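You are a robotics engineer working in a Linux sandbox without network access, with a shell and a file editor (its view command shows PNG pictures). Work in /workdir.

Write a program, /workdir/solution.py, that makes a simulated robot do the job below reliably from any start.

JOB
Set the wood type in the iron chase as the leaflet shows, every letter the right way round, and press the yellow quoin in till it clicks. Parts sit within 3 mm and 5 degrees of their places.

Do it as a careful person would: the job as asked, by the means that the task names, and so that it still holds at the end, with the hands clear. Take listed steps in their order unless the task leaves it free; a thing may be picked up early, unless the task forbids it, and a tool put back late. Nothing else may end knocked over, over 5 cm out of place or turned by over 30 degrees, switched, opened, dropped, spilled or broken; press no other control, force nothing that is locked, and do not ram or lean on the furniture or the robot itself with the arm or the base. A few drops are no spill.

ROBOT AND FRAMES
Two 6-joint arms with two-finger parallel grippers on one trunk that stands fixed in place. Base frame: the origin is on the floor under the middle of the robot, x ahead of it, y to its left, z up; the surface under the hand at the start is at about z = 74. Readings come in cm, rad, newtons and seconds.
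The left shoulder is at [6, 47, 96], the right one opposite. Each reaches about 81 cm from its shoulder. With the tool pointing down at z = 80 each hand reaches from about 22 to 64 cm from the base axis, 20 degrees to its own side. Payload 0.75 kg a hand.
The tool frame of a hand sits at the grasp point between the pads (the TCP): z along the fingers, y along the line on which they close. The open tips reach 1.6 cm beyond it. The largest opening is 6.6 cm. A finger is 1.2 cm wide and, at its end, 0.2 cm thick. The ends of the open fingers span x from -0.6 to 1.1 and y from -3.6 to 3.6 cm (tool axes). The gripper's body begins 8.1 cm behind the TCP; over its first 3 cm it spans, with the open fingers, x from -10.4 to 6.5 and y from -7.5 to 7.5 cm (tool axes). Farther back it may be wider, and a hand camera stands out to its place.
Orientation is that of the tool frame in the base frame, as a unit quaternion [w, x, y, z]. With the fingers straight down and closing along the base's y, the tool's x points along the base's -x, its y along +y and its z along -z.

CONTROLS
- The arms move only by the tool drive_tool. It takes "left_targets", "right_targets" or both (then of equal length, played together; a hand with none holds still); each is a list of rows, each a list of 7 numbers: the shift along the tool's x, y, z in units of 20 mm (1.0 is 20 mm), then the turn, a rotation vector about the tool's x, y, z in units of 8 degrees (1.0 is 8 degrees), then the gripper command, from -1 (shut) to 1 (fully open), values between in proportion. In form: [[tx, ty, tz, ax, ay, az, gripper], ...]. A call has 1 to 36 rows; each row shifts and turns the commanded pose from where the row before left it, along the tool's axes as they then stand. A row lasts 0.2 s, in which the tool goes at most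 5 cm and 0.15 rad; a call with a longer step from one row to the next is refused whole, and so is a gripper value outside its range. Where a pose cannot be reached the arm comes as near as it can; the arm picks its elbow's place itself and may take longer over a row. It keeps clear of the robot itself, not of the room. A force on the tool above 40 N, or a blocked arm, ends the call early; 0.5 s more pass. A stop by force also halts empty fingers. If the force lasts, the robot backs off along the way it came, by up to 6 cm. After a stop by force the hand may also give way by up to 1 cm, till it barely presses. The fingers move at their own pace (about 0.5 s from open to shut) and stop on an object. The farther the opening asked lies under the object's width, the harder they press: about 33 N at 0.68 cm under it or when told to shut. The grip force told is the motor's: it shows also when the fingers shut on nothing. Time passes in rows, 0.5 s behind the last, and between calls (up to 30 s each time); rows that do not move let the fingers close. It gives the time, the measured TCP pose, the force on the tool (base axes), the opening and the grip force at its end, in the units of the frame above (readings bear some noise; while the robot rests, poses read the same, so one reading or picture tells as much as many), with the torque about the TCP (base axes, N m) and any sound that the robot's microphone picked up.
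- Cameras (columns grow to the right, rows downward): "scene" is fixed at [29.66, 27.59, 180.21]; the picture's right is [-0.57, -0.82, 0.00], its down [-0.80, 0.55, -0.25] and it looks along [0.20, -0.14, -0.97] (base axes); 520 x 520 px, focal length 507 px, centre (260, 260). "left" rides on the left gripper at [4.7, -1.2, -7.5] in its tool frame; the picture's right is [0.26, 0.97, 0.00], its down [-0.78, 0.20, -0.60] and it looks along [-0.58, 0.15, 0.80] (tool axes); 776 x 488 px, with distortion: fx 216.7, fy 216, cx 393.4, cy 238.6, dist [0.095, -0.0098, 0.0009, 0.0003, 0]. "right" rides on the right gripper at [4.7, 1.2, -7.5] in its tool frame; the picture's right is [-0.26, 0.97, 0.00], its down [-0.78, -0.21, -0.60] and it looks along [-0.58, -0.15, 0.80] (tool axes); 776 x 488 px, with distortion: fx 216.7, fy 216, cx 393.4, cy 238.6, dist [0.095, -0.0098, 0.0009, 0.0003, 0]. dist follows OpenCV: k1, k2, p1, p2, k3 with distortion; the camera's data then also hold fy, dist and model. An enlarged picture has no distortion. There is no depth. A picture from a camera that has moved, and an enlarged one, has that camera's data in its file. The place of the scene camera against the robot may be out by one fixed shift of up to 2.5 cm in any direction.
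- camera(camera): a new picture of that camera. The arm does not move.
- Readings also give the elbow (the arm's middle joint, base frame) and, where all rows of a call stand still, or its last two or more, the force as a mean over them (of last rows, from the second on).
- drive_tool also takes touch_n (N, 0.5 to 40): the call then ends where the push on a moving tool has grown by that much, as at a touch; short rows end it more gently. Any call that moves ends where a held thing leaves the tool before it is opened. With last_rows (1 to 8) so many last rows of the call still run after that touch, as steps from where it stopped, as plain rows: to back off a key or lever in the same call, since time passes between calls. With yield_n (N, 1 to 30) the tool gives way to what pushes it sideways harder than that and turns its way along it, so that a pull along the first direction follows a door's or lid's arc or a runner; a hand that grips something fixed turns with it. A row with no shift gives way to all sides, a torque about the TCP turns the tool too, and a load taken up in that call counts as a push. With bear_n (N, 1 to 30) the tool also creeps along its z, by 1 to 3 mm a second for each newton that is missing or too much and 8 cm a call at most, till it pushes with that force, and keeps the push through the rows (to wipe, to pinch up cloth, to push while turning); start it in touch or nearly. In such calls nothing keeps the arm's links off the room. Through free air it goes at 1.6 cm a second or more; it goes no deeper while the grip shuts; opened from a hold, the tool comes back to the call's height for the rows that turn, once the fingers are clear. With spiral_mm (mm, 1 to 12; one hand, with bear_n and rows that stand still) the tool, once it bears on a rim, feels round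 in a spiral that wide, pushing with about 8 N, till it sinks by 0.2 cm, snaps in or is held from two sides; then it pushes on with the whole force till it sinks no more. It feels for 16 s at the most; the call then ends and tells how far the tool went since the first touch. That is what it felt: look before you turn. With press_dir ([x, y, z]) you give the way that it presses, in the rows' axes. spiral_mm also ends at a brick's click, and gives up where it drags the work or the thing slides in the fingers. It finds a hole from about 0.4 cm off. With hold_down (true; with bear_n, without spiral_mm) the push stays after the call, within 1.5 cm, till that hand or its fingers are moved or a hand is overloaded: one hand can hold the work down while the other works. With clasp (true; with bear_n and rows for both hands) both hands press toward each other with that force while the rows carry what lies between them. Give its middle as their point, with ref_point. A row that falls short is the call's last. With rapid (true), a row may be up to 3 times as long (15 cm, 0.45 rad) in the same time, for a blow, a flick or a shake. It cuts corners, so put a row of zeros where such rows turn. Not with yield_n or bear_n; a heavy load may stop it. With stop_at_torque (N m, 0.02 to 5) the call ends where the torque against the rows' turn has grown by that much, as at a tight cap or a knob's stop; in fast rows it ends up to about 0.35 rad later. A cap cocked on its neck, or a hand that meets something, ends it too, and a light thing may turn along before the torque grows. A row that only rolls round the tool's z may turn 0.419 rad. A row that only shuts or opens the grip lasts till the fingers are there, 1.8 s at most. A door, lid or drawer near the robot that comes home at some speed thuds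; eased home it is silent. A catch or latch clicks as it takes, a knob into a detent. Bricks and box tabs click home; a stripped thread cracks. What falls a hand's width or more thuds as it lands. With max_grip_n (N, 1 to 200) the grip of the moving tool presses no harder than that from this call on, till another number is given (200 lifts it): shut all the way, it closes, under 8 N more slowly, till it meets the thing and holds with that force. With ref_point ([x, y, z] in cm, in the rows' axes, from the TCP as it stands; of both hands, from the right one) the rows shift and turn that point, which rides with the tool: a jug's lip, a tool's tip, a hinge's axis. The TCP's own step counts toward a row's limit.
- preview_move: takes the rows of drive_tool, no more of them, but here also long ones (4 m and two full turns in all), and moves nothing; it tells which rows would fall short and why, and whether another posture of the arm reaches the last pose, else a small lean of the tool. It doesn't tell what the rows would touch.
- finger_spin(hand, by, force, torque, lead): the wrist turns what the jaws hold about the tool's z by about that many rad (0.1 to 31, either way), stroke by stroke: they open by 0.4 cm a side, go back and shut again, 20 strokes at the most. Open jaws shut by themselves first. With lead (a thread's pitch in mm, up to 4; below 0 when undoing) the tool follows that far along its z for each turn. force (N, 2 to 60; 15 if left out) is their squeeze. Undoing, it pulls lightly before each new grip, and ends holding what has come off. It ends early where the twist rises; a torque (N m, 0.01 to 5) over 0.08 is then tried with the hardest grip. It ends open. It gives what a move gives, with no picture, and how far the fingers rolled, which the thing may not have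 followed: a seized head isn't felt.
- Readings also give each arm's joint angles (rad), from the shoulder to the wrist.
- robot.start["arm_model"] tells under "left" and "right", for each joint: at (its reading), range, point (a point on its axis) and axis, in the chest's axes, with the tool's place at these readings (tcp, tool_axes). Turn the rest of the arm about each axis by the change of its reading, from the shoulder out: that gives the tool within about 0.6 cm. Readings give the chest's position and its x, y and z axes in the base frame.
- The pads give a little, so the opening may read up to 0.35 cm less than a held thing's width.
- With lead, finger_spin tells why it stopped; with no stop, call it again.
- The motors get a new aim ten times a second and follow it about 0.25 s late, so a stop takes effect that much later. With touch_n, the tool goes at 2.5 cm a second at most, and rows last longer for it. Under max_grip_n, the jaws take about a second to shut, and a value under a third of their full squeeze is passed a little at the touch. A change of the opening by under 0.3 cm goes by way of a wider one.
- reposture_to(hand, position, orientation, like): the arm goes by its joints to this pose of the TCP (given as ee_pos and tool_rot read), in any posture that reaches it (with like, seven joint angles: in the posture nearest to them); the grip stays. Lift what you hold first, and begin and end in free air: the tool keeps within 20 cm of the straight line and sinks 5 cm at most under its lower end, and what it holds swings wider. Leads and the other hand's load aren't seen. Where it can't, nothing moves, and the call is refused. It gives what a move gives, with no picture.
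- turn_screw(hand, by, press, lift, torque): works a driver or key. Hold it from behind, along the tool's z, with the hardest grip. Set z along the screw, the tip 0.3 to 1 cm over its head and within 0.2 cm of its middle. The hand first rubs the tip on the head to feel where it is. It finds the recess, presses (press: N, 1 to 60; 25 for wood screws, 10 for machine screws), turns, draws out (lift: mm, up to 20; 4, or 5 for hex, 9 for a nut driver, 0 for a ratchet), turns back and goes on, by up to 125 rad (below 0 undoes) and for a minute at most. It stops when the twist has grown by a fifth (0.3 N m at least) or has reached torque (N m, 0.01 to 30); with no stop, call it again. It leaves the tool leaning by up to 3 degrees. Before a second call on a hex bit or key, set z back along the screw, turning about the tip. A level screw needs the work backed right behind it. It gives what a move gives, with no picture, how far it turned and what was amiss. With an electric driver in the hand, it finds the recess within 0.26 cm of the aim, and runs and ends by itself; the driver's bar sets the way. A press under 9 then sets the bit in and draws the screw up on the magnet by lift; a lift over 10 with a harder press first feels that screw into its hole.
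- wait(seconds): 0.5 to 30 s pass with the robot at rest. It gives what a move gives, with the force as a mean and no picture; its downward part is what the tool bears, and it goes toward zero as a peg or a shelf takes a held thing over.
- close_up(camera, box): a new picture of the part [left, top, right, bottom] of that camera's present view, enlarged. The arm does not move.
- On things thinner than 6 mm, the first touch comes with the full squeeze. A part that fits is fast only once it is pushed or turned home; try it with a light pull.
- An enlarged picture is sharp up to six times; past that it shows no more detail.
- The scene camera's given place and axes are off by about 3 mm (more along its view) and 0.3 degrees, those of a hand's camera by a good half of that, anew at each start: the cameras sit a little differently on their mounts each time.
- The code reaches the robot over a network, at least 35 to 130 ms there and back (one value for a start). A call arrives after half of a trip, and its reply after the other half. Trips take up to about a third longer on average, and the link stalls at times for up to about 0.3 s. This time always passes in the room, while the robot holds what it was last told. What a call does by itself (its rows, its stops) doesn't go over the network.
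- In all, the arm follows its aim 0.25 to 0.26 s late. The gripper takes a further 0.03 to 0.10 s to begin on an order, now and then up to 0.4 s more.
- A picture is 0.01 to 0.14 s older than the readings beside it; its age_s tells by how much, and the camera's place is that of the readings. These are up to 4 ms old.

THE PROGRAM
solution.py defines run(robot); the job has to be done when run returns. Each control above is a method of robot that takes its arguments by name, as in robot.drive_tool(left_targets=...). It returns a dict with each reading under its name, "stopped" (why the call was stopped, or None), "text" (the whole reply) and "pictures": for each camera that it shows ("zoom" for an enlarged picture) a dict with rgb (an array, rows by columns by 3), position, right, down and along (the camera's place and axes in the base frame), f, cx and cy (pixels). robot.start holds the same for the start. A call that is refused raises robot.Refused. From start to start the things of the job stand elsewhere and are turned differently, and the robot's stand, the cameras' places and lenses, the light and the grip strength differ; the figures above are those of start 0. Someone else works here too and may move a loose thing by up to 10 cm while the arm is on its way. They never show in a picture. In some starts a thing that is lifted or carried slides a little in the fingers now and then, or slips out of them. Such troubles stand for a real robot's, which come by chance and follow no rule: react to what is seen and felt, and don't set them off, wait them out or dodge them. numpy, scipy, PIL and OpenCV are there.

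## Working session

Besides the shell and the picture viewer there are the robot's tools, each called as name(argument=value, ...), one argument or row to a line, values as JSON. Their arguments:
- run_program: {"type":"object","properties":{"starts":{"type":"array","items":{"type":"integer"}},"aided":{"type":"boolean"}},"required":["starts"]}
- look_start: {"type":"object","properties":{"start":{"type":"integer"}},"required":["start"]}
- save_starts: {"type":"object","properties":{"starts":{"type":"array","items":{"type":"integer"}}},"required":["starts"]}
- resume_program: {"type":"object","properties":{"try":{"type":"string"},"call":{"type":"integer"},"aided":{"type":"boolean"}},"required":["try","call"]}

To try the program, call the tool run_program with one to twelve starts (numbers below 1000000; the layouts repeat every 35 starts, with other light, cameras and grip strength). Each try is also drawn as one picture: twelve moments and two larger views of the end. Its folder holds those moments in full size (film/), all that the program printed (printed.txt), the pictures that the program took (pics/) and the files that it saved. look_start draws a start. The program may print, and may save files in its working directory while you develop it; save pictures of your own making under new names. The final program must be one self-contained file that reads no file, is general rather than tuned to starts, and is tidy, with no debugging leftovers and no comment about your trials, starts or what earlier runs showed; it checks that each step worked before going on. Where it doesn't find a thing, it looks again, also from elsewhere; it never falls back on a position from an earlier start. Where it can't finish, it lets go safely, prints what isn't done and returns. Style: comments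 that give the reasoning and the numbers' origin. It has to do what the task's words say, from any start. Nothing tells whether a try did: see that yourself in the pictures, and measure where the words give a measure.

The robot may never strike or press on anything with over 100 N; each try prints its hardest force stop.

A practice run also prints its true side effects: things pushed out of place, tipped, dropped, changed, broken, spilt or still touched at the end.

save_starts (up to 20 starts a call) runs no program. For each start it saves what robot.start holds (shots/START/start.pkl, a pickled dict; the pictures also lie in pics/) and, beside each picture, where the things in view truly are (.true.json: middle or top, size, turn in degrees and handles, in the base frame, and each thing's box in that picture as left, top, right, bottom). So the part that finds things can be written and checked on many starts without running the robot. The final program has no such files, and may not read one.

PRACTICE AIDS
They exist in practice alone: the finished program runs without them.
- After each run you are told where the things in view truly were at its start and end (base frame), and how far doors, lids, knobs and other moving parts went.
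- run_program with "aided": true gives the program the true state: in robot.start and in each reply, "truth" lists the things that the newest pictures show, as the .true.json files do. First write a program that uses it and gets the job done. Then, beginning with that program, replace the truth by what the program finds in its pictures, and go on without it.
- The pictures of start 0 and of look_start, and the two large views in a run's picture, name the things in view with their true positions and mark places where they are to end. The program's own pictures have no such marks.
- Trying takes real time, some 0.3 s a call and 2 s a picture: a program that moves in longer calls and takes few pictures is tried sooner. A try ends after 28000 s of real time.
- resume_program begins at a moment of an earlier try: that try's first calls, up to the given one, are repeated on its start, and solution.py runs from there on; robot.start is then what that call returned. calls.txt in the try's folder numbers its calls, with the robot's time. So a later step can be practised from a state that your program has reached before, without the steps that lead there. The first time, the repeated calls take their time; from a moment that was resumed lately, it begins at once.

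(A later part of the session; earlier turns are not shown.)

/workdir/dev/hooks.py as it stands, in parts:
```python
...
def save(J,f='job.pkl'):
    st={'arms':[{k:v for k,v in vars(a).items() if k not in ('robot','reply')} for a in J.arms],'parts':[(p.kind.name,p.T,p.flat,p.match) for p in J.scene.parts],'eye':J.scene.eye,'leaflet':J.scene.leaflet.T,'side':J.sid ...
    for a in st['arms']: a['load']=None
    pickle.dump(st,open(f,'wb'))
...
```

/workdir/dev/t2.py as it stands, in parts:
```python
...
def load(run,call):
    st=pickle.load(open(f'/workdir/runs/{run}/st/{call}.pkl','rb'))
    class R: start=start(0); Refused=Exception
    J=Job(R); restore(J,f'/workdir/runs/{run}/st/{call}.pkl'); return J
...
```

```bash
cd /workdir; cat src/i_job.py
```

```text
# ======================================================================================
# The job. Each round looks for the first place of the leaflet that isn't filled as it
# should be and does one thing about it, so whatever goes wrong is made good in turn.
# ======================================================================================

ROUNDS = 70     # a job without setbacks takes about 27
EMPTY = 0.6     # a smaller gap holds nothing: the thinnest part measures 1.1 cm


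class Stuck(Exception):
    """The job can't be finished."""


def leaning(leans):
    """Orientations of the tool that lean by these angles in any direction, with any roll."""
    return np.array([rot(rot(EZ * heading * DEG) @ EY * lean * DEG) @ rot(EZ * roll * DEG) @ DOWN
                     for heading in range(0, 360, 30) for lean in leans for roll in range(0, 360, 30)])


class Job:
    def __init__(self, robot):
        self.scene, self.arms = Scene(robot), [Arm(robot, "left"), Arm(robot, "right")]
        self.side, self.order = 1, []       # the way along y that rows are packed, and the places in turn
        self.place = None                   # the one that is being worked on
        self.upset = self.surveyed = False  # whether the last round failed; whether this one began with a survey
        self.searches = self.presses = 0    # those in a row that were in vain

    # ---- getting about ---------------------------------------------------------------

    def room(self):
        """The height at which a hand passes over everything, and the leaflet."""
        held = [arm.load for arm in self.arms]
        tops = [part.kind.top(part.T) for part in self.scene.parts if part not in held]
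        return max(tops + [BED_Z + BLOCK_HEIGHT]) + 1.3, self.scene.leaflet

    def relief(self, *left_out):
        return Relief([part for part in self.scene.parts if part not in left_out], self.scene.leaflet)

    def park(self, but=None):
        for arm in self.arms:
            if arm is not but:
                arm.park(*self.room())

    def hover(self, arm, T):
        """Brings an arm above the tool pose T, with the other one out of the way."""
        self.park(but=arm)
        arm.unpark()
        arm.travel(arm.raised(T, self.room()[0]), *self.room())

    def rise(self, arm):
        arm.slide(arm.raised(arm.tool, self.room()[0]), stride=0.8)

    def lower(self, arm, T, point):
        """Comes down on the tool pose T, stopping on the way to make up for the joints' sticking.
        Returns how far a point of the tool ends from where it should."""
        def miss(goal):
            return apply(arm.tool, point) - apply(goal, point)

        above = shifted(T, EZ * max(miss(T)[2], 0))
        if length(miss(above)) > 0.25:
            arm.slide(above)
        arm.slide(T, stride=0.5)
        for _ in range(2):
            if length(miss(T)) > 0.2 and miss(T)[2] < 0.6:
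                arm.slide(T)
        return miss(T)

    # ---- getting ready ---------------------------------------------------------------

    def prepare(self):
        for arm in self.arms:
            arm.anchor()
            arm.park(*self.room())
        base = next((base for _ in range(4) if (base := self.scene.find_chase()) is not None), None)
        if base is None:
            raise Stuck("the chase wasn't found")
        for arm in self.arms:
            arm.start_afresh(base)
        # Rows are packed away from the nearer shoulder: the hand then leans over the empty part of a row,
        # and the last block, which is the hardest, is the easiest to reach.
        self.side = 1 if base[1, 3] > 0 else -1
        self.order = sorted(PLACES, key=lambda place: (place.step, -self.side * place.in_chase[1, 3]))
        self.scene.stale = True

    def calibrate(self, arm):
        """Looks at the chase and the mat from changing postures, each lower than the last as trust grows."""
        # An arm that is calibrated already knows best where the robot stands.
        arm.start_afresh(next((other.stand for other in self.arms if other.calibrated), arm.base))
        toward, relief, good = unit(apply(arm.stand, arm.shoulder) * (1, 1, 0)), self.relief(), 0
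        # Each posture: how far from the chase toward the shoulder, the lean and the roll.
        postures = ((0, 20, 90), (8, 35, -90), (3, 30, 180), (20, 10, 0), (-3, 30, -90), (12, 15, 90))
        for k, (away, lean, roll) in enumerate(2 * postures):
            spot, tilt = away * toward + EZ * max(11 - 3 * good, 6), rot(np.cross(EZ, toward) * lean * DEG)
            tools = np.array([pose(spot + nearer * toward, tilt @ rot(EZ * (roll * arm.side + turn) * DEG) @ DOWN)
                              for nearer in range(0, 30, 2) for turn in (0, 35, -35)])
            usable = crowding(shifted(tools, -2.5 * EZ), FULL_GAP, relief, posture(arm, tools)) < 1.5
            if usable.any():
                self.hover(arm, tools[usable.argmax()])
                view, recognised = self.scene.look(arm)
                if recognised:
                    self.scene.find_fingers(arm, view)
                    good += 1
            if good == 6 or k - good > 3 and good < 3:
                break
        arm.calibrated = good > 3
        if not arm.calibrated:
            raise Setback(f"the {arm.name} hand's camera doesn't recognise the chase")

    def survey(self):
        self.park()
        self.scene.survey()

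    def search(self, whole_table=True):
        """Seeks with the hands' cameras what the scene camera doesn't find: where it shows something
        like wood, in the chase, and then all over the table."""
        spots = self.scene.leads + [apply(CHASE.T, (0, y, 1)) for y in (-4, 4)]
        for k, x in enumerate((-17, -3, 11, 25) if whole_table else ()):
            spots += [np.array([x, y * (-1) ** k, 0.0]) for y in range(-48, 49, 16)]
        # Each search looks from other sides than the one before.
        turns, relief = leaning((5, 25, 45)), self.relief()
        liking = 0.5 * turns[:, :, 0] @ rot(EZ * 2.4 * self.searches) @ EX
        for spot in spots:
            if not self.scene.missing():
                break
            options = [(pose(spot, turns) @ pose(-EZ * distance), 0.1 * distance) for distance in (9, 14, 20)]
            tools = np.concatenate([tools for tools, _ in options])
            extra = np.concatenate([liking + cost for _, cost in options])
            costs = np.array([crowding(tools, FULL_GAP, relief, posture(arm, tools) + extra) + arm.parked for arm in self.arms])
            which, k = np.unravel_index(costs.argmin(), costs.shape)
            if np.isfinite(costs.min()):
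                arm = self.arms[which]
                arm.opening = FULL_GAP
                self.hover(arm, tools[k])
                view = self.scene.look(arm)[0]
                self.scene.detect(view, lambda point, radius: view, arm.bodies())
        self.searches = self.searches + 1 if self.scene.missing() else 0

    # ---- taking and putting ----------------------------------------------------------

    def take(self, route):
        """Picks up the route's part, and returns the arm that holds it."""
        part, arm = route.part, None
        for _ in range(4):
            cost, best, hold, width = route.grasp()
            if not np.isfinite(cost):
                raise Setback(f"no grasp is left on {part.kind.name}")
            T = part.T @ hold
            if best is arm and arm.is_over(T):
                break
            arm = best
            arm.opening = min(width + 2, FULL_GAP)
            self.hover(arm, T)
            self.scene.look(arm, part)
            if part not in self.scene.parts:
                raise Setback(f"{part.kind.name} isn't where it was")
            if self.scene.stale and not self.surveyed:
                raise Setback(f"something has been moved near {part.kind.name}")
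            route.relief = self.relief(part)
        else:
            raise Setback(f"{part.kind.name} doesn't keep its place")
        gaps = np.minimum(width + 2 * np.array([1.0, 0.75, SPARE]), FULL_GAP)
        gap = gaps[np.argmin(crowding(np.array([T] * 3), gaps, route.relief, np.array([0, 0.5, 1.0])))]
        if gap < arm.opening:
            arm.grip(gap)
        part.failed.append(hold)
        miss = self.lower(arm, T, TIP)
        if miss[2] > 0.35 or length(miss) > 0.6:
            raise Setback(f"the fingers didn't get down beside {part.kind.name}")
        arm.grip(0)
        if arm.gap < EMPTY:
            raise Setback(f"the fingers closed on nothing at {part.kind.name}")
        arm.load, arm.seat, part.flat, part.hidden = part, self.seat_of(arm, part), False, False
        arm.taken_at = arm.tool, part.kind.bottom(part.T)
        self.rise(arm)
        self.scene.look(arm)
        part.failed.pop()
        return arm

    @staticmethod
    def seat_of(arm, part):
        """Where the closing fingers have brought a part: between them, and square to them if the gap says so."""
        seat, boxes = inv(arm.tool) @ part.T, part.kind.boxes[:2 if part.kind.long else 1]
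        middle, half = min(boxes, key=lambda box: box_distance(apply(inv(seat), TIP) - box[0], box[1]))
        seat = shifted(seat, -apply(seat, middle)[1] * EY)
        axis = np.abs(seat[1, :3]).argmax()
        if arm.gap < 2 * half[axis] + 0.15:
            seat = turned(seat, turn_between(seat[:3, axis] * np.sign(seat[1, axis]), EY), TIP)
        return seat

    def put(self, route, arm, place):
        """Puts the arm's load at its place or, failing that, somewhere from which it can get there."""
        part, way, tries = arm.load, None, 0
        for _ in range(9):
            if arm.gap < EMPTY:
                raise Setback(f"{part.kind.name} has slipped out")
            route.relief = self.relief(part)
            route.berth = place and Berth(place, self.side, route.relief)
            square = np.abs(arm.seat[1, :3]).max() > np.cos(6 * DEG)
            seen, way = way is not None, route.way_down(arm, square and part.seen > DOUBTFUL and tries < 3)
            if way is None:
                raise Setback(f"there is nowhere to put {part.kind.name}")
            T = way[0][0] @ inv(arm.seat)
            if not seen or not arm.is_over(T):
                self.hover(arm, T)
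            elif self.go_in(arm, way):
                return self.let_go(arm)
            else:
                tries += 1
                self.rise(arm)
            self.scene.look(arm)
        raise Setback(f"{part.kind.name} can't be put down")

    def go_in(self, arm, way):
        """Takes the load along a way. Returns False if it has landed on something."""
        middle = arm.seat[:3, 3]
        for k, (T, force) in enumerate(way):
            goal = T @ inv(arm.seat)
            if k == 0:
                self.lower(arm, goal, middle)
            else:
                arm.slide(goal, stride=0.25, force=force, free=False)
            miss = apply(arm.tool, middle) - T[:3, 3]
            if abs(miss[2]) > 0.25:
                arm.slide(goal, stride=0.25, force=force - EZ * (miss[2] > 0), free=False)
                miss = apply(arm.tool, middle) - T[:3, 3]
            if miss[2] > 0.45:
                return False
        return True

    def let_go(self, arm):
        part = arm.load
        if arm.force.any():
            # Relaxed first, or the soft wrist would spring forward as the fingers open.
            arm.follow([arm.q], force=0.2 * arm.force, free=False)
        part.T = arm.tool @ arm.seat
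        part.T = turned(part.T, tilt_of(part.T), part.middle)
        part.T = shifted(part.T, EZ * (ground(*part.middle[:2]) - part.kind.bottom(part.T)))
        arm.load = None
        arm.grip(arm.gap + PAD_GIVE + 2 * SPARE)
        self.rise(arm)
        self.scene.look(arm, part, CHASE)

    def put_back(self, arm):
        """Where the load was taken from is the one spot that is sure to be free and within reach."""
        T, bottom = arm.taken_at
        self.hover(arm, T)
        self.scene.look(arm)
        T = shifted(T, EZ * max(bottom + LET_GO - arm.load.kind.bottom(T @ arm.seat), 0))
        self.lower(arm, T, TIP)
        self.let_go(arm)

    def carry(self, route, place=None):
        self.put(route, self.take(route), place)

    # ---- pushing ---------------------------------------------------------------------

    def push(self, part, target, way, at, force):
        """Pushes a part along way to its target pose with the closed fingertips, which meet it at
        the distance at from its middle. Returns False if there is no room for them."""
        across, outline = np.cross(EZ, way), hand_points(0)
        corners = apply(target, SIGNS * part.kind.half)
        face, top = (corners @ way).min(), corners[:, 2].max()
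        stroke = face - (apply(part.T, SIGNS * part.kind.half) @ way).min() + 0.45
        turns = leaning((12, 24, 36, 46))
        best, with_part, without = (np.inf,), self.relief(), self.relief(part)
        for height in BED_Z + np.array([0.35, 0.8, 1.35]):
            points = apply(pose(R=turns), outline)
            rise = height - points[:, :10, 2].min(1)
            # The foremost point that is lower than the part's top is the one that meets it.
            lead = points[np.arange(len(turns)), np.where(points[..., 2] + rise[:, None] < top, points @ way, -np.inf).argmax(1)]
            ends = pose(np.outer(face - lead @ way, way) + np.outer(target[:3, 3] @ across + at - lead @ across, across)
                        + np.outer(rise, EZ), turns)
            starts, extra = shifted(ends, -stroke * way), np.where(height > top - 0.5, np.inf, lead[:, 2] + rise)
            for arm in self.arms:
                costs = crowding(starts, 0, with_part, crowding(ends, 0, without, posture(arm, shifted(ends, 0.3 * way)) + extra))
                k = costs.argmin()
                best = min(best, (costs[k] + arm.parked, arm, starts[k], ends[k]), key=lambda option: option[0])
        if not np.isfinite(best[0]):
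            return False
        _, arm, start, end = best
        arm.opening = 0
        self.hover(arm, start)
        if self.lower(arm, start, TIP)[2] < 0.4:
            arm.slide(end, stride=0.3, free=False)
            arm.slide(end, force=force * way, free=False)
            arm.slide(shifted(end, -0.35 * way), free=False)
            part.T = shifted(turned(part.T, offset(target, part.T)[3:], part.middle), way * ((target[:3, 3] - part.middle) @ way))
        arm.opening = 2.0
        self.rise(arm)
        self.scene.look(arm, part, CHASE)
        return True

    # ---- the leaflet's steps ---------------------------------------------------------

    @staticmethod
    def is_docked(part, place):
        """Whether a part lies on the bed, the right way round, at its place or short of it."""
        if part.kind is not place.kind:
            return False
        step = part.step_from(place.T)
        return (-3.2 < step[0] < 0.5 and abs(step[1]) < 0.8 and step[2] < 0.45
                and length(step[3:5]) < 8 * DEG and abs(step[5]) < 15 * DEG)

    def assign(self):
        """For each place in turn, the part that is docked there or None."""
        return [(place, next((part for part in self.scene.parts if self.is_docked(part, place)), None)) for place in self.order]

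    def advance(self):
        """Does the next thing that is to be done."""
        if not self.order:
            self.prepare()
        self.surveyed = self.scene.stale
        if self.scene.stale:
            self.survey()
        for arm in self.arms[::self.side]:
            if not arm.calibrated:
                return self.calibrate(arm)
            arm.clicked = False
        if self.scene.missing() and not self.searches:
            return self.search()
        loose = list(self.scene.parts)
        for self.place, part in self.assign():
            if part is None:
                return self.fill_place(self.place, loose)
            loose.remove(part)
            if part.kind.name == "quoin":
                return self.lock(part)
            step = part.step_from(self.place.T)
            if -step[0] + abs(step[5]) * part.kind.half[1] > 0.25 + 0.03 * self.place.step and part.pushes < 3:
                part.pushes += 1
                target = CHASE.T @ shifted(moved(inv(CHASE.T) @ part.T, -step), step[1] * EY)
                if self.push(part, target, CHASE.T[:3, 0], np.clip(12 * step[5], -0.5, 0.5) * part.kind.half[1], 1.7):
                    return

    def fill_place(self, place, loose):
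        """Brings a part to a place, after all that doesn't belong before it has been taken out of the chase."""
        inside = [part for part in loose if beyond_opening(apply(part.T, part.kind.corners)).min() < 0.5]
        candidates = [part for part in loose if part.kind is place.kind]
        if not candidates:
            if self.searches > 2:
                raise Stuck(f"{place.kind.name} wasn't found")
            self.survey()
            return self.search()
        part = min(candidates, key=lambda part: (part not in inside, length(part.middle)))
        for other in inside:
            if other is not part:
                return self.fetch(other, None, loose)
        self.fetch(part, place, loose)

    def fetch(self, part, place, loose):
        """Takes a part to a place, or out of the way; first a neighbour, if that is what hinders it."""
        def route_without(*others):
            relief = self.relief(part, *others)
            return Route(self.arms, part, relief, place and Berth(place, self.side, relief))

        part.pushes, route = 0, route_without()
        if np.isfinite(route.grasp()[0]):
            return self.carry(route, place)
        others = sorted((other for other in loose if other is not part), key=lambda other: other.distance(part.middle))
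        for n in range(1, 4):
            if np.isfinite(route_without(*others[:n]).grasp()[0]):
                return self.fetch(others[n - 1], None, others)
        raise Stuck(f"no grasp was found for {part.kind.name}")

    def lock(self, quoin):
        """Presses the quoin's knob straight down with the closed fingertips, harder and harder till it clicks."""
        self.presses += 1
        if self.presses % 3 == 0:
            return self.fetch(quoin, self.place, [quoin])       # it may sit badly, so it is put in anew
        turns, relief = leaning((0, 8, 16, 24)), self.relief(quoin)

        def tools():
            return pose(apply(quoin.T, EZ * (quoin.kind.half[2] + KNOB[2])), turns) @ pose(-TIP)

        costs = np.array([crowding(tools(), 0, relief, posture(arm, tools())) + 0.3 * arm.parked for arm in self.arms])
        which, k = np.unravel_index((costs + np.abs(turns[:, :, 1] @ quoin.T[:3, 1])).argmin(), costs.shape)
        if not np.isfinite(costs[which, k]):
            raise Stuck("the quoin's knob is out of reach")
        arm = self.arms[which]
        arm.opening = 4.0
        self.hover(arm, tools()[k])
        self.scene.look(arm, quoin, CHASE)
        if quoin not in self.scene.parts or not self.is_docked(quoin, self.place):
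            raise Setback("the quoin isn't where it was")
        arm.grip(0)
        self.lower(arm, tools()[k], TIP)
        # Against something firm the wrist reads up to three times the force aimed at; 40 N would stop it.
        for force in (3, 5, 7, 9, 11, 13):
            if not arm.clicked:
                arm.follow([arm.joints(tools()[k])] * 3, force=-force * EZ, free=False)
        arm.follow([arm.q] * 3, free=False)
        self.rise(arm)
        if not arm.clicked:
            raise Setback("the quoin didn't click")

    @property
    def locked(self):
        return self.place is not None and self.place.kind.name == "quoin" and any(arm.clicked for arm in self.arms)

    # ---- the whole -------------------------------------------------------------------

    def recover(self):
        """After a setback: lifts the hand clear, and puts down what it still holds."""
        for arm in self.arms:
            if not arm.parked:
                self.rise(arm)
                arm.anchor()
            if arm.load is not None and arm.gap < EMPTY:
                self.scene.forget(arm.load)
                arm.load = None
            if arm.load is not None:
                self.put_back(arm)
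        self.scene.stale, self.upset = True, False

    def work(self):
        for _ in range(ROUNDS):
            try:
                if self.upset:
                    self.recover()
                if self.locked:
                    return
                self.advance()
            except Setback as reason:
                print("Setback:", reason)
                self.upset = True
        raise Stuck("too many steps have failed")

    def withdraw(self):
        """Leaves the hands empty and parked, and looks the bench over once more."""
        for _ in range(4):
            try:
                if self.upset or any(arm.load is not None for arm in self.arms):
                    self.recover()
                if self.order:
                    self.survey()
                if self.locked and self.scene.missing():
                    self.search(whole_table=False)
                return self.park()
            except Setback:
                self.upset = True

    def report(self):
        """What is left undone."""
        # The chase has only 2 mm to spare each way, so whatever lies in it with the quoin in is near enough.
        undone = [f"{place.kind.name} (step {place.step + 1}) isn't seen at its place"
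                  for place, part in self.assign() if part is None]
        return undone + ([] if self.locked else ["the quoin hasn't clicked" if self.order else "nothing is set"])


def run(robot):
    job = Job(robot)
    try:
        job.work()
    except Stuck as reason:
        print("Giving up:", reason)
    job.withdraw()
    undone = job.report()
    print("Not done: " + "; ".join(undone) if undone else "Done: the type is set and the quoin has clicked.")
```

```bash
cd /workdir; cat dev/x2.py; cat dev/hooks.py; cat dev/t2.py; cat dev/t1.py; cat dev/fake.py; cat dev/lg; cat dev/ed.py
```

```text
from hooks import *
wrap(Scene,'reread',lambda r,S,v,p,o:r is not p and log('REREAD',ps(p),p.seen,'->',ps(r),r.seen))
def final(J):
    log('FINAL',' '.join('%s%s'%(pl.kind.name[:2],'-' if p is None else '(%.2f %.2f %.1f)'%(*p.step_from(pl.T)[:2],p.step_from(pl.T)[5]/DEG)) for pl,p in J.assign()))
    print('calls',CALLS[0],'cpu %.0f'%time.process_time(),'chase',np.r_[CHASE.T[:2,3],rotvec(CHASE.T[:3,:3])[2]/DEG],[e for e in EVENTS if 'heard' in e])
wrap(Job,'report',lambda r,J:final(J))
def run(robot):
    cfg=json.load(open('/workdir/dev/cfg.json')); sol.ROUNDS=cfg.get('n',70)
    sol.run(Counting(robot))
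from du import *
import sol, os
T0=time.time()
LOG=open('log.txt','w',buffering=1) if '/runs/' in os.getcwd() else sys.stdout
def log(*a): print('%4.0f'%(time.time()-T0),*a,file=LOG)
N=[0]
def wrap(cls,name,after=None,before=None):
    f=getattr(cls,name); static=isinstance(cls.__dict__.get(name),staticmethod)
    def g(*a,**k):
        if before: before(*a,**k)
        r=f(*a,**k)
        if after: after(r,*a,**k)
        return r
    setattr(cls,name,staticmethod(g) if static else g)
def ps(p): return '%s(%.2f %.2f %.2f y%.1f t%.1f%s)'%(p.kind.name[:2],*p.middle,np.arctan2(p.T[1,0],p.T[0,0])/DEG,np.arccos(np.clip(p.T[2,2],-1,1))/DEG,'' if p.flat else '~')
def after_look(r,S,arm,*subj):
    v,ok=r; hand=arm.bodies()[:2]; N[0]+=1; subj=[p for p in subj if p is not CHASE]
    sl=arm.camera_slopes(); sp=np.sqrt(np.diag(sl@arm.doubt@sl.T))
    d=offset(v.T,arm._exp)
    log('look',N[0],arm.name[0],'ok' if ok else 'NO','%.2f/%d %.2f/%d'%tuple(LAST[0]),'ch',np.r_[CHASE.T[:2,3],rotvec(CHASE.T[:3,:3])[2]/DEG],'corr %.2f %.2f'%(length(d[:3]),length(d[3:])/DEG),*['%s %.2f%s'%(ps(p),p.seen,'' if p in S.parts else ' LOST') for p in list(subj)+[arm.load]*(arm.load is not None)])
    os.makedirs('ov',exist_ok=True); Image.fromarray(overlay(v,S.bodies()+hand)).save('ov/%03d.jpg'%N[0],quality=80)
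def after_photo(v,arm): arm._exp=v.T.copy()
LAST=[(0,0,0,0)]
_fit=sol.fit
def fit2(view,bodies,freedom,reaches,carried=()):
    r=_fit(view,bodies,freedom,reaches,carried)
    if view in freedom: LAST[0]=(*r[0].get(BENCH,(0,0)),*r[0].get(CHASE,(0,0)))
    return r
sol.fit=fit2
wrap(Scene,'look',after_look); wrap(Arm,'photograph',after_photo)
wrap(Scene,'find_chase',lambda r,S:log('chase',None if r is None else (inv(r)[:3,3],rotvec(r[:3,:3])/DEG),LAST[0]))
wrap(Scene,'survey',lambda r,S:log('survey',len(S.parts),'missing',[k.name for k in S.missing()],' '.join('%s:%d/%d'%(p.kind.name[:2],p.match*100,p.seen*100) for p in S.parts)) or log('  poses',*map(ps,S.parts)))
wrap(Scene,'forget',lambda r,S,p:log('FORGET',ps(p),p.seen))
wrap(Scene,'find_fingers',lambda r,S,a,v:log('fingers',a.errors[18:21]))
def lean(T): return np.arccos(-T[2,2])/DEG
def tr(name,fmt=lambda *a,**k:''):
    f=getattr(Job,name)
    def g(J,*a,**k):
        log('>',name,fmt(J,*a,**k),'#%d'%CALLS[0])
        try: return f(J,*a,**k)
        except (Setback,Stuck) as e:
            if not hasattr(e,'told'): e.told=1; log('!!',type(e).__name__,e,'#%d'%CALLS[0]); EVENTS.append(str(e)[:60])
            raise
    setattr(Job,name,g)
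CALLS=[0]; EVENTS=[]
class Counting:
    def __init__(s,r): s.r=r; s.start=r.start; s.Refused=r.Refused
    def __getattr__(s,n):
        f=getattr(s.r,n)
        def g(**k):
            r=f(**k); CALLS[0]+=1
            for l in r['text'].split('\n'):
                if any(w in l.lower() for w in ('sound','click','thud','heard')): log('SOUND',l); EVENTS.append(l[:40])
            return r
        return g
tr('take',lambda J,r:ps(r.part)); tr('put',lambda J,r,a,p:p and p.kind.name); tr('recover'); tr('push',lambda J,p,t,w,at,f:(ps(p),at)); tr('lock'); tr('search'); tr('put_back'); tr('calibrate',lambda J,a:a.name); tr('fetch',lambda J,p,pl,l:(p.kind.name,bool(pl)))
wrap(Job,'lower',lambda r,J,a,T,p:log('  lower',a.name[0],'lean %.0f elbow %.2f'%(lean(T),a.q[2]),r))
wrap(Arm,'grip',lambda r,a,o:log('  grip %.2f gap %.2f'%(o,a.gap)))
def after_slide(r,a,T,stride=0,force=NO_FORCE,free=True,**k):
    if not free:
        p=a.seat[:3,3] if a.load is not None else TIP
        log('  slide',force,apply(a.tool,p),'miss',apply(a.tool,p)-apply(T,p),offset(a.tool,T)[3:]/DEG)
wrap(Arm,'slide',after_slide)
def after_load(r,S,v,a,o):
    d=offset(a.seat,a._seat); log('  seat',d[:3],d[3:]/DEG,'y %.2f'%a.seat[1,3])
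wrap(Scene,'follow_load',after_load,lambda S,v,a,o:setattr(a,'_seat',a.seat))
wrap(Route,'grasp',lambda r,R:log('  grasp cost %.1f'%r[0],r[1].name[0],'w',r[3],'tip',apply(r[2],TIP),'lean %.0f'%lean(R.part.T@r[2])))
wrap(Route,'way_down',lambda r,R,a,f:log('  way',f,r and len(r),r and r[0][0][:3,3],r and r[-1][0][:3,3]))
def save(J,f='job.pkl'):
    st={'arms':[{k:v for k,v in vars(a).items() if k not in ('robot','reply')} for a in J.arms],'parts':[(p.kind.name,p.T,p.flat,p.match) for p in J.scene.parts],'eye':J.scene.eye,'leaflet':J.scene.leaflet.T,'side':J.side,'chase':CHASE.T,'calls':CALLS[0]}
    for a in st['arms']: a['load']=None
    pickle.dump(st,open(f,'wb'))
def restore(J,f):
    st=pickle.load(open(f,'rb'))
    for a,d in zip(J.arms,st['arms']): vars(a).update(d)
    for k,T,fl,m in st['parts']: p=Part(KINDS[k],T); p.flat=fl; p.match=m; J.scene.parts.append(p)
    J.scene.eye=st['eye']; J.scene.leaflet=Leaflet(st['leaflet']); J.side=st['side']; CHASE.T=st.get('chase',pose()); CALLS[0]=st['calls']
    J.order=sorted(PLACES, key=lambda place: (place.step, -J.side * place.T[1, 3]))
def snap(J):
    if not J.order: return
    os.makedirs('st',exist_ok=True); save(J,'st/%d.pkl'%CALLS[0])
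wrap(Job,'advance',before=snap)
JL=open('joints.txt','w',buffering=1) if '/runs/' in os.getcwd() else sys.stdout
def before_follow(a,path,force=NO_FORCE,free=True,**k): a._q0=a.q.copy()
def after_follow(r,a,path,force=NO_FORCE,free=True,**k):
    if length(force)>3: log('  press',force,apply(a.tool,TIP),a.reply[a.name+'_wrist_force'])
    I=lambda v:np.int32(np.round(np.array(v)*1000)); aim=joints_for(a.shoulder,a.ordered)
    print('#%d'%CALLS[0],a.name[0],'F' if free else 'c','q',a.q,'d',I(path[-1]-a._q0),'res',I(a.q-path[-1]),'q-aim',I(a.q-aim),'sag',I(a.lag[:,0]),'w',I(a.lag[:,1]),file=JL)
    DATA.append((a.name,free,np.array(force),a._q0,np.array(path),a.q.copy(),aim,a.load is not None,a.reply[a.name+'_wrist_force']))
DATA=[]
wrap(Arm,'follow',after_follow,before_follow)
import atexit
if '/runs/' in os.getcwd(): atexit.register(lambda:pickle.dump(DATA,open('moves.pkl','wb')))
from fake import *
class J0: pass
def load(run,call):
    st=pickle.load(open(f'/workdir/runs/{run}/st/{call}.pkl','rb'))
    class R: start=start(0); Refused=Exception
    J=Job(R); restore(J,f'/workdir/runs/{run}/st/{call}.pkl'); return J
def handpics(run,lo,hi):
    return [(f,q) for f in sorted(glob.glob(f'/workdir/runs/{run}/pics/*zoom.png')) if lo<=int(f.split('/')[-1][:3])<=hi for q in [loadpic(f)] if q['position'][2]<140]
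def view_of(J,arm,q):
    class R:
        def close_up(s,camera,box): return {'pictures':{'zoom':q}}
    arm.robot=R(); arm.gap=arm.opening=6.6
    return J.scene.look(arm)[0]
if __name__=='__main__':
    sol.Scene.look=Scene.look; ims=[]
    for run,call,hi,which in (('025_start55',51,78,[0,0,0,0,0,0,1]),('025_start36',55,59,[0,0])):
        J=load(run,call)
        for (f,q),w in zip(handpics(run,call+1,hi),which):
            v=view_of(J,J.arms[w],q); known=J.scene.bodies()+J.arms[w].bodies()
            sp=J.scene.in_sight(v,block_spots(v,known)); print(f[-20:],len(sp))
            wm=wide_warmth(v,known); im=np.uint8(v.rgb).copy(); im[wm>0]=(255,0,255)
            for s in sp: cv2.circle(im,tuple(np.int32(v.pixels(s))),5,(0,255,255),2)
            ims.append(cv2.resize(im,(520,327),interpolation=cv2.INTER_AREA))
    ims+= [ims[0]*0]*(-len(ims)%3)
    Image.fromarray(np.vstack([np.hstack(ims[i:i+3]) for i in range(0,len(ims),3)])).save('/tmp/v.png')
from fake import *
R=Fake('/workdir/runs/025_start36',0,22,1); S=Scene(R); S.find_chase(); t=time.time()
idf=Scene.identify
def idn(view,spot,known,kinds):
    p=idf(view,spot,known,kinds)
    if p is None or p.match<.7: print('  spot',spot,len(kinds),p and (ps(p),p.match,p.purity))
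    return p
Scene.identify=staticmethod(idn)
S.survey(); print(R.n,S.leads,time.time()-t)
plain=View.of(R.plain); plain.T=S.eye; spot=np.array([-17.5,-13.6,1.]); 
v=S.enlarge(plain,spot,28).window(spot,30,12); wm=warmth(v,Drawing(v,S.bodies()))
p=plain.window(spot,30,12); wm2=warmth(p,Drawing(p,S.bodies()))
g=lambda w:np.uint8(np.dstack([127+127*w]*3))
print(v.rgb[170:190:4,140:220:8].astype(int).reshape(-1,3).tolist())
Image.fromarray(np.hstack([np.uint8(v.rgb),g(wm),np.uint8(p.rgb),g(wm2)])).save('/tmp/v.png')
from hooks import *
class Fake:
    """replays scene pictures of a run: zooms are pieced together from the recorded ones"""
    def __init__(s,d,lo=0,hi=None,which=-1):
        sc=[f for f in sorted(glob.glob(d+'/pics/*scene.png')) if hi is None or int(f.split('/')[-1][:3])<=hi]
        s.plain=loadpic(sc[which]); s.n=0
        s.tiles=[q for f in sorted(glob.glob(d+'/pics/*zoom.png')) if lo<=int(f.split('/')[-1][:3])<=(hi or 9999) for q in [loadpic(f)] if q['position'][2]>140]
        s.tiles.sort(key=lambda q:q['f'])
    def camera(s,camera): return {'pictures':{'scene':s.plain}}
    def close_up(s,camera,box):
        s.n+=1; k=520/(box[2]-box[0]); P=dict(s.plain); P['f']=s.plain['f']*k; P['cx']=(s.plain['cx']-box[0])*k; P['cy']=(s.plain['cy']-box[1])*k
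        v=View.of(P); rays=np.dstack([*np.meshgrid((np.arange(520)-v.centre[0])/v.f,(np.arange(520)-v.centre[1])/v.f),np.ones((520,520))]); W=apply(v.T,rays*100)
        out=None
        for q in [s.plain]+s.tiles:
            u=View.of(q); im=sample(u.rgb,u.pixels(W)); out=im if out is None else np.where(u.shows(W,0)[...,None],im,out)
        P['rgb']=np.uint8(np.clip(out,0,255)); return {'pictures':{'zoom':P}}
if __name__=='__main__':
    for d in sys.argv[1:]:
        R=Fake(d); S=Scene(R); S.find_chase(); log0=[]
        S.survey(); print(R.n)
#!/bin/bash
# compact log
d=$(ls -d /workdir/runs/$1* | head -1); shift
grep -v "grasp cost\|  seat\|  grip\|> fetch\|fingers\|  poses" $d/log.txt | sed 's/np.float64//; s/  */ /g' | cut -c1-${W:-150}
def sub(f,a,b):
    import glob
    f=glob.glob('/workdir/src/%s_*.py'%f)[0] if len(f)==1 else f
    s=open(f).read(); assert s.count(a)==1,(f,a,s.count(a)); open(f,'w').write(s.replace(a,b))
def cut(f,a,b,new):
    """replaces from the start of a up to (not including) b"""
    import glob
    f=glob.glob('/workdir/src/%s_*.py'%f)[0] if len(f)==1 else f
    s=open(f).read(); assert s.count(a)==1,(f,a,s.count(a)); i=s.index(a); j=s.index(b,i+1) if b else len(s); open(f,'w').write(s[:i]+new+s[j:])
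```

```bash
cd /workdir; ls runs/026_start58; head -c 5000 runs/026_start58/log.txt; cat runs/026_start58/printed.txt | head -40
```

```text
calls.txt
film
film.png
joints.txt
log.txt
moves.pkl
ov
pics
printed.txt
solution.py
st
   9 chase (array([46.96, -3.78, 74.9 ]), array([0.  , 0.  , 0.18])) (np.float64(0.8604427333974976), 1039, np.float64(0.8927813163481954), 942)
  48 survey 11 missing ['B', 'D', 'G', 'I', 'T', 'Y', '*', 'strip'] st:99/0 qu:86/0 M:93/0 R:85/0 A:82/0 H:91/0 R:74/0 R:85/0 E:89/0 *:92/0 N:85/0
  48   poses st(-16.54 -21.50 0.57 y0.1 t0.0) qu(-14.62 0.42 0.55 y18.4 t0.0) M(4.01 -14.27 1.30 y-134.2 t180.0) R(15.90 0.81 0.10 y103.1 t0.0) A(6.63 -25.50 1.00 y-158.9 t0.0) H(-2.29 -22.89 1.00 y70.9 t0.0) R(-10.01 -16.17 1.00 y128.2 t0.0) R(-12.21 -10.87 1.00 y-1.8 t0.0) E(13.20 -12.38 0.63 y-137.1 t15.4~) *(-6.45 -34.87 0.10 y8.9 t0.0) N(6.22 -31.92 1.00 y-0.0 t0.0)
  48 > calibrate left #14
  55 look 1 l ok 0.88/274 0.94/797 ch [0.01 0.03 0.04] corr 1.18 1.16
  56 fingers [ 0.18 -0.12 -0.16]
  64 look 2 l ok 0.76/152 0.96/707 ch [0.   0.03 0.03] corr 0.30 0.41
  64 fingers [ 0.2  -0.11 -0.23]
  69 look 3 l ok 0.93/299 0.99/644 ch [-0.   -0.01  0.03] corr 0.14 0.12
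  70 fingers [ 0.18 -0.08 -0.24]
  77 look 4 l ok 0.88/368 0.82/277 ch [-0.   -0.02  0.03] corr 0.22 0.05
  77 fingers [ 0.17 -0.06 -0.24]
  82 look 5 l ok 0.84/237 0.94/418 ch [-0.   -0.02 -0.02] corr 0.11 0.06
  82 fingers [ 0.15 -0.06 -0.25]
  89 look 6 l ok 0.89/216 1.00/328 ch [-0.    0.   -0.03] corr 0.05 0.04
  89 fingers [ 0.15 -0.06 -0.26]
 104 survey 11 missing ['B', 'D', 'G', 'I', 'T', 'Y', '*', 'strip'] st:99/100 qu:86/86 M:93/96 R:85/82 A:82/84 H:91/92 R:74/74 R:85/77 E:89/94 *:92/93 N:85/84
 104   poses st(-16.54 -21.50 0.57 y0.1 t0.0) qu(-14.63 0.28 0.55 y18.4 t0.0) M(4.01 -14.27 1.30 y-134.2 t180.0) R(15.91 0.70 0.10 y103.5 t0.0) A(6.63 -25.50 1.00 y-158.9 t0.0) H(-2.29 -22.89 1.00 y70.9 t0.0) R(-10.01 -16.17 1.00 y128.2 t0.0) R(-12.24 -10.94 1.00 y-1.8 t0.0) E(13.19 -12.39 0.63 y-137.3 t15.4~) *(-6.45 -34.87 0.10 y8.9 t0.0) N(6.22 -31.92 1.00 y-0.0 t0.0)
 104 > calibrate right #39
 112 look 7 r ok 0.95/248 0.95/880 ch [-0.   -0.01 -0.01] corr 0.96 2.67
 112 fingers [-0.    0.15 -0.16]
 119 look 8 r ok 0.51/243 0.95/715 ch [ 0.   -0.01  0.  ] corr 0.26 0.24
 119 fingers [-0.03  0.16 -0.2 ]
 123 look 9 r ok 0.78/356 0.99/634 ch [0. 0. 0.] corr 0.06 0.14
 123 fingers [-0.03  0.16 -0.22]
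 130 look 10 r ok 0.90/330 0.88/189 ch [-0.    0.04  0.03] corr 0.23 0.27
 130 fingers [-0.04  0.15 -0.22]
 134 look 11 r ok 0.74/330 0.93/374 ch [0.01 0.02 0.05] corr 0.09 0.06
 134 fingers [-0.05  0.15 -0.23]
 140 look 12 r ok 0.96/159 1.00/318 ch [0.01 0.01 0.02] corr 0.02 0.03
 141 fingers [-0.05  0.15 -0.24]
 141 > search  #55
 145 look 13 r ok 0.90/261 1.00/415 ch [0.   0.02 0.01] corr 0.07 0.09
 149 look 14 r ok 0.97/198 0.94/564 ch [0.   0.02 0.02] corr 0.02 0.06
 154 look 15 r ok 0.83/277 0.94/656 ch [0.   0.   0.02] corr 0.02 0.02
 162 look 16 r NO 1.00/29 0.00/0 ch [0.   0.   0.02] corr 0.00 0.00
 166 look 17 r ok 0.93/287 0.00/0 ch [0.   0.   0.02] corr 0.02 0.06
 171 look 18 r ok 0.91/434 0.98/163 ch [-0.01  0.02 -0.01] corr 0.02 0.01
 176 look 19 r ok 0.95/362 0.87/802 ch [0.   0.03 0.02] corr 0.02 0.02
 184 look 20 r ok 0.86/467 0.89/124 ch [-0.    0.01  0.06] corr 0.03 0.02
 195 look 21 l ok 0.83/380 0.00/0 ch [-0.    0.01  0.06] corr 0.04 0.04
 204 look 22 l ok 1.00/55 0.00/0 ch [-0.    0.01  0.06] corr 0.02 0.09
 206 look 23 l ok 1.00/54 0.00/0 ch [-0.    0.01  0.06] corr 0.02 0.03
 209 look 24 l ok 0.90/245 0.00/0 ch [-0.    0.01  0.06] corr 0.01 0.02
 213 look 25 l ok 0.96/332 0.92/156 ch [-0.   -0.01  0.07] corr 0.01 0.04
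 218 look 26 l ok 0.97/223 0.94/722 ch [ 0.01 -0.01  0.  ] corr 0.01 0.05
 222 look 27 l ok 0.87/198 0.87/310 ch [0.   0.02 0.02] corr 0.03 0.01
 232 look 28 r ok 0.95/185 0.00/0 ch [0.   0.02 0.02] corr 0.02 0.02
 238 look 29 r NO 1.00/17 0.00/0 ch [0.   0.02 0.02] corr 0.00 0.00
 240 look 30 r NO 1.00/7 0.00/0 ch [0.   0.02 0.02] corr 0.00 0.00
 243 look 31 r ok 0.98/113 0.00/0 ch [0.   0.02 0.02] corr 0.04 0.03
 246 look 32 r ok 0.99/241 1.00/161 ch [-0.    0.03  0.02] corr 0.00 0.01
 249 look 33 r ok 0.99/202 0.99/406 ch [ 0.    0.03 -0.  ] corr 0.01 0.01
 258 look 34 l ok 0.98/292 0.92/316 ch [-0.01  0.01  0.  ] corr 0.01 0.02
 259 > fetch ('Y', True) #108
 259   grasp cost 2.3 l w 3.3 tip [-0.95  0.    0.38] lean 20
 259 > take Y(5.70 30.05 1.00 y-152.5 t0.0) #108
 259   grasp cost 2.3 l w 3.3 tip [-0.95  0.    0.38] lean 20
 262 look 35 l ok 0.98/149 0.00/0 ch [-0.01  0.01  0.  ] corr 0.04 0.02 Y(5.74 29.99 1.00 y-152.1 t0.0) 0.85
 262   grasp cost 1.5 l w 3.3 tip [-0.95  0.    0.38] lean 20
 264   lower l lean 20 elbow 0.78 [-0.14  0.   -0.12]
 265   grip 0.00 gap 3.20
 268   seat [ 0.12  0.03 -0.02] [ 1.4   0.84 -1.08] y 0.02
 268 look 36 l ok 0.99/143 0.00/0 ch [-0.01  0.01  0.  ] corr 0.01 0.01 Y(5.44 30.08 4.55 y-150.5 t1.6~) 0.95
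 268 > put Y #115
 268   way True 2 [5.49 6.16 2.01] [5.99 6.66 1.91]
 276   seat [-0.03 -0.    0.01] [ 0.17 -1.22  0.17] y 0.02
 276 look 37 l ok 0.99/215 0.98/545 ch [-0.01 -0.01  0.01] corr 0.02 0.01 Y(5.47 6.07 5.95 y-0.5 t1.0~) 0.93
 277   way True 2 [5.49 6.14 1.75] [5.99 6.64Setback: something has been moved near R
Setback: something has been moved near R
Setback: D isn't where it was
Setback: the fingers closed on nothing at D
Setback: D isn't where it was
Setback: the fingers closed on nothing at D
Setback: D isn't where it was
Setback: D isn't where it was
Setback: D isn't where it was
Setback: D isn't where it was
Setback: D isn't where it was
Setback: Y isn't where it was
Giving up: too many steps have failed
calls 998 cpu 180 chase [0.3  0.19 0.21] []
Not done: A (step 3) isn't seen at its place; * (step 3) isn't seen at its place; strip (step 4) isn't seen at its place; T (step 5) isn't seen at its place; H (step 5) isn't seen at its place; G (step 5) isn't seen at its place; I (step 5) isn't seen at its place; R (step 5) isn't seen at its place; B (step 5) isn't seen at its place; quoin (step 6) isn't seen at its place; the quoin hasn't clicked
```

```bash
cd /workdir; ls runs/026_start58/pics | head -30; python3 -c "
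from PIL import Image
import glob,numpy as np
f=sorted(glob.glob('runs/026_start58/pics/*.png'))[:14]
print(f)
sc=[x for x in f if 'scene' in x or 'zoom' in x][1:7]
ims=[np.array(Image.open(x).convert('RGB').resize((520,520))) for x in sc]
Image.fromarray(np.vstack([np.hstack(ims[:3]),np.hstack(ims[3:6])])).save('/tmp/v.png')
"
```

```text
000_left.json
000_left.png
000_right.json
000_right.png
000_scene.json
000_scene.png
006_scene.json
006_scene.png
007_zoom.json
007_zoom.png
008_scene.json
008_scene.png
009_zoom.json
009_zoom.png
010_zoom.json
010_zoom.png
011_zoom.json
011_zoom.png
012_zoom.json
012_zoom.png
013_zoom.json
013_zoom.png
014_zoom.json
014_zoom.png
015_zoom.json
015_zoom.png
020_zoom.json
020_zoom.png
024_zoom.json
024_zoom.png
['runs/026_start58/pics/000_left.png', 'runs/026_start58/pics/000_right.png', 'runs/026_start58/pics/000_scene.png', 'runs/026_start58/pics/006_scene.png', 'runs/026_start58/pics/007_zoom.png', 'runs/026_start58/pics/008_scene.png', 'runs/026_start58/pics/009_zoom.png', 'runs/026_start58/pics/010_zoom.png', 'runs/026_start58/pics/011_zoom.png', 'runs/026_start58/pics/012_zoom.png', 'runs/026_start58/pics/013_zoom.png', 'runs/026_start58/pics/014_zoom.png', 'runs/026_start58/pics/015_zoom.png', 'runs/026_start58/pics/020_zoom.png']
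```

View /tmp/v.png

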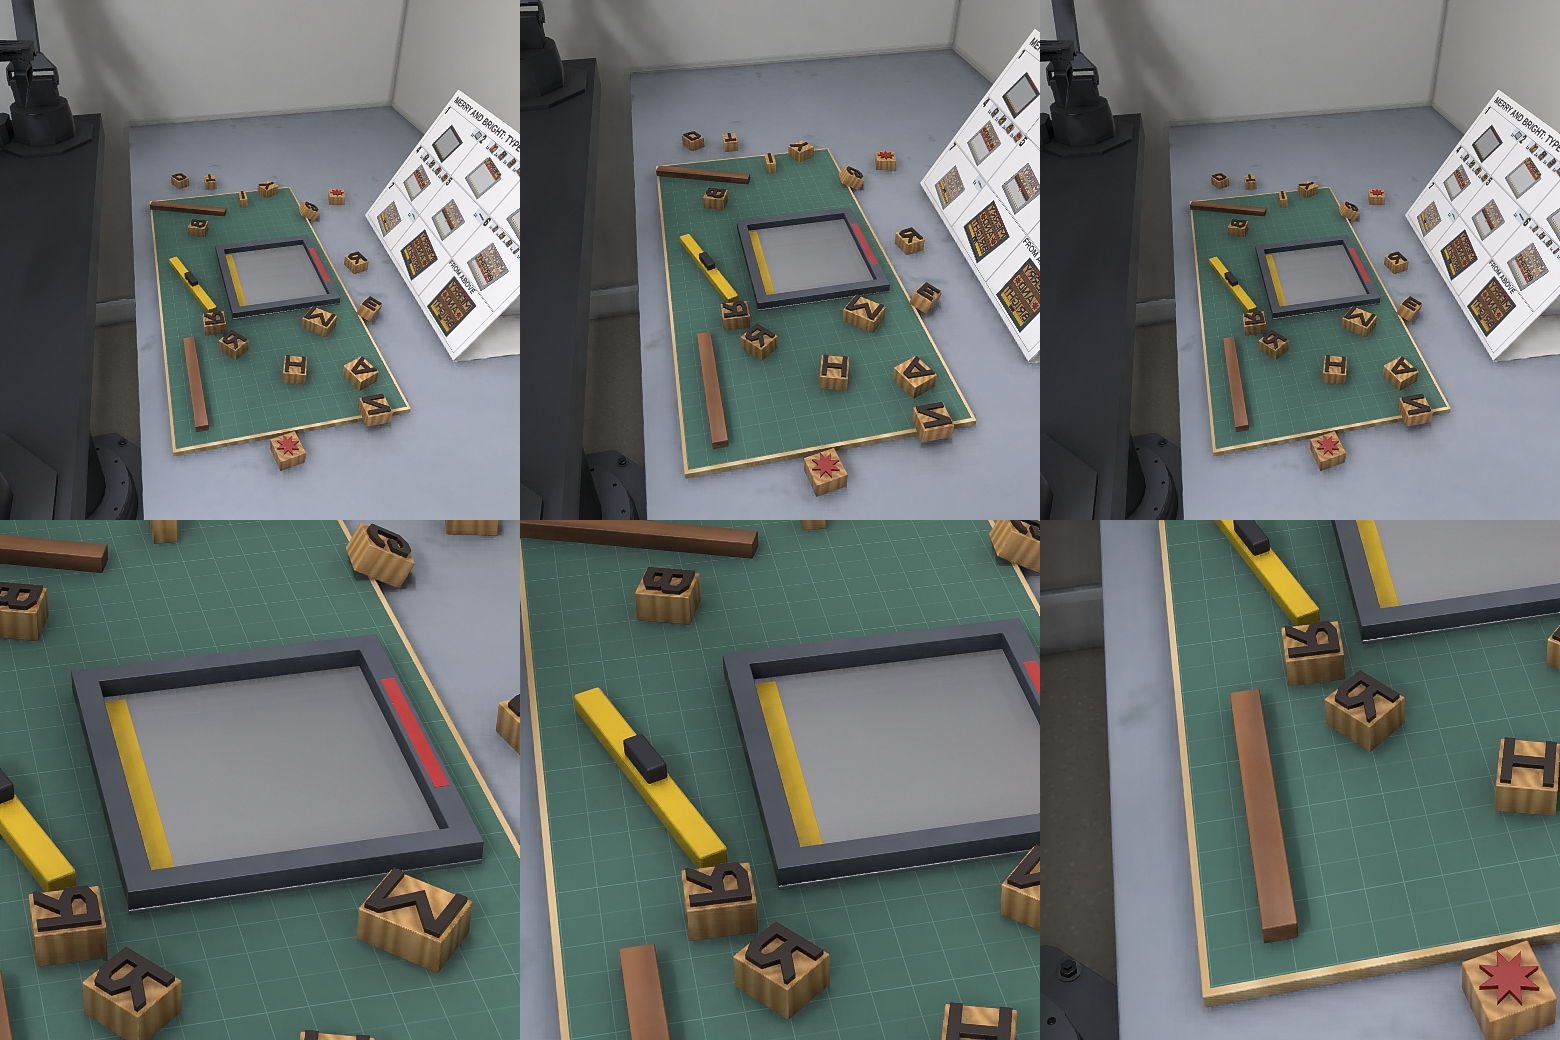

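```bash
cd /workdir; cat dev/du.py; ls shots/23 shots/23/pics; python3 - <<'E'
import json,glob,numpy as np
for s in range(35):
    j=json.load(open(glob.glob(f'shots/{s}/pics/*scene.json')[0]))
    t=json.load(open(glob.glob(f'shots/{s}/pics/*scene.true.json')[0])) if glob.glob(f'shots/{s}/pics/*scene.true.json') else None
    p=np.array(j['position']); 
    d=np.array([[x,y,75] for x in (26,58) for y in (-40,40)])-p
    print(s,np.round(p),round(j['f']),np.round(np.linalg.norm(d,axis=1).max()/(p[2]-75),2))
E
```

```text
import sys; sys.path.insert(0,'/workdir/dev')
from sol import *
from util import loadpic, montage, start
import glob, json, pickle, time
from PIL import Image
np.set_printoptions(precision=2,suppress=True,linewidth=200)
def overlay(v,bodies,zoom=1,edges=True):
    big=View(cv2.resize(v.rgb,None,fx=zoom,fy=zoom),v.f*zoom,(v.centre+.5)*zoom-.5,v.T) if zoom!=1 else v
    d=Drawing(big,bodies); im=np.clip(big.rgb,0,255).astype(np.uint8); c=d.colour.astype(int)+20*d.owner.astype(int)
    e=(c!=np.roll(c,1,0))|(c!=np.roll(c,1,1)); im[e]=(im[e]*0.4+np.array([0,150,150])).astype(np.uint8)
    return im
def truth(s): return json.load(open(f'/workdir/shots/{s%35}/pics/000_scene.true.json'))['things']
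shots/23:
pics
start.pkl

shots/23/pics:
000_left.json
000_left.png
000_left.true.json
000_right.json
000_right.png
000_right.true.json
000_scene.json
000_scene.png
000_scene.true.json
0 [ 30.  28. 180.] 507 1.22
1 [ 20.  12. 182.] 420 1.16
2 [ 23.  20. 185.] 572 1.18
3 [ 25.  26. 177.] 491 1.23
4 [ 16. -21. 173.] 539 1.25
5 [ 12.  38. 182.] 527 1.31
6 [ -0.   2. 218.] 596 1.12
7 [  1.  29. 211.] 709 1.2
8 [ 21.  17. 180.] 498 1.19
9 [ 27.  26. 178.] 458 1.23
10 [  1.   3. 211.] 714 1.13
11 [ 11. -14. 212.] 688 1.13
12 [ 21.  36. 172.] 570 1.33
13 [ 23.  24. 175.] 515 1.23
14 [  8. -39. 205.] 714 1.23
15 [ 22.  27. 175.] 482 1.26
16 [ 20.  27. 179.] 515 1.24
17 [ 22.  -5. 181.] 463 1.14
18 [ 26.  30. 176.] 528 1.26
19 [ 21. -14. 180.] 488 1.18
20 [ 16.  15. 174.] 460 1.22
21 [ 16.  56. 206.] 714 1.28
22 [ 20.  32. 172.] 509 1.31
23 [ 24.  21. 174.] 495 1.22
24 [ 16.  28. 184.] 520 1.24
25 [  4.  29. 212.] 620 1.19
26 [  2. -90. 224.] 714 1.38
27 [ 15.  16. 177.] 539 1.22
28 [ 26.  21. 180.] 638 1.2
29 [ 11. -60. 157.] 489 1.68
30 [ 22.  24. 178.] 458 1.23
31 [  2. -27. 163.] 520 1.41
32 [ 10.  26. 212.] 612 1.16
33 [ 17.  28. 180.] 571 1.25
34 [ 13.   7. 209.] 714 1.11
```

```bash
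cd /workdir; python3 - <<'E'
import json,glob,numpy as np
for d in sorted(glob.glob('runs/02[456]*')):
    j=json.load(open(d+'/pics/000_scene.json')); s=int(d.split('start')[1])
    j0=json.load(open(f'shots/{s%35}/pics/000_scene.json'))
    p=np.array(j['position']); 
    dd=np.array([[x,y,75] for x in (26,58) for y in (-40,40)])-p
    print(d,s%35,np.round(p),round(j['f']),np.round(np.linalg.norm(dd,axis=1).max()/(p[2]-75),2),np.round(j0['position']))
E
```

```text
runs/024_start26 26 [  2. -90. 224.] 714 1.38 [  2. -90. 224.]
runs/024_start33 33 [ 17.  28. 180.] 571 1.25 [ 17.  28. 180.]
runs/025_start26 26 [  2. -90. 224.] 714 1.38 [  2. -90. 224.]
runs/025_start35 0 [ 28.  38. 177.] 478 1.3 [ 30.  28. 180.]
runs/025_start36 1 [ 20.   5. 182.] 432 1.14 [ 20.  12. 182.]
runs/025_start39 4 [ 22.  30. 175.] 553 1.27 [ 16. -21. 173.]
runs/025_start45 10 [ 25. -10. 179.] 538 1.15 [  1.   3. 211.]
runs/025_start55 20 [-20. -85. 219.] 714 1.43 [ 16.  15. 174.]
runs/026_start26 26 [  2. -90. 224.] 714 1.38 [  2. -90. 224.]
runs/026_start36 1 [ 20.   5. 182.] 432 1.14 [ 20.  12. 182.]
runs/026_start37 2 [ 21.  26. 184.] 544 1.22 [ 23.  20. 185.]
runs/026_start43 8 [ 24.  11. 181.] 538 1.15 [ 21.  17. 180.]
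runs/026_start50 15 [ 29.  23. 177.] 482 1.21 [ 22.  27. 175.]
runs/026_start52 17 [ 23.  15. 182.] 564 1.17 [ 22.  -5. 181.]
runs/026_start55 20 [-20. -85. 219.] 714 1.43 [ 16.  15. 174.]
runs/026_start58 23 [ 29. -77. 134.] 531 2.28 [ 24.  21. 174.]
```

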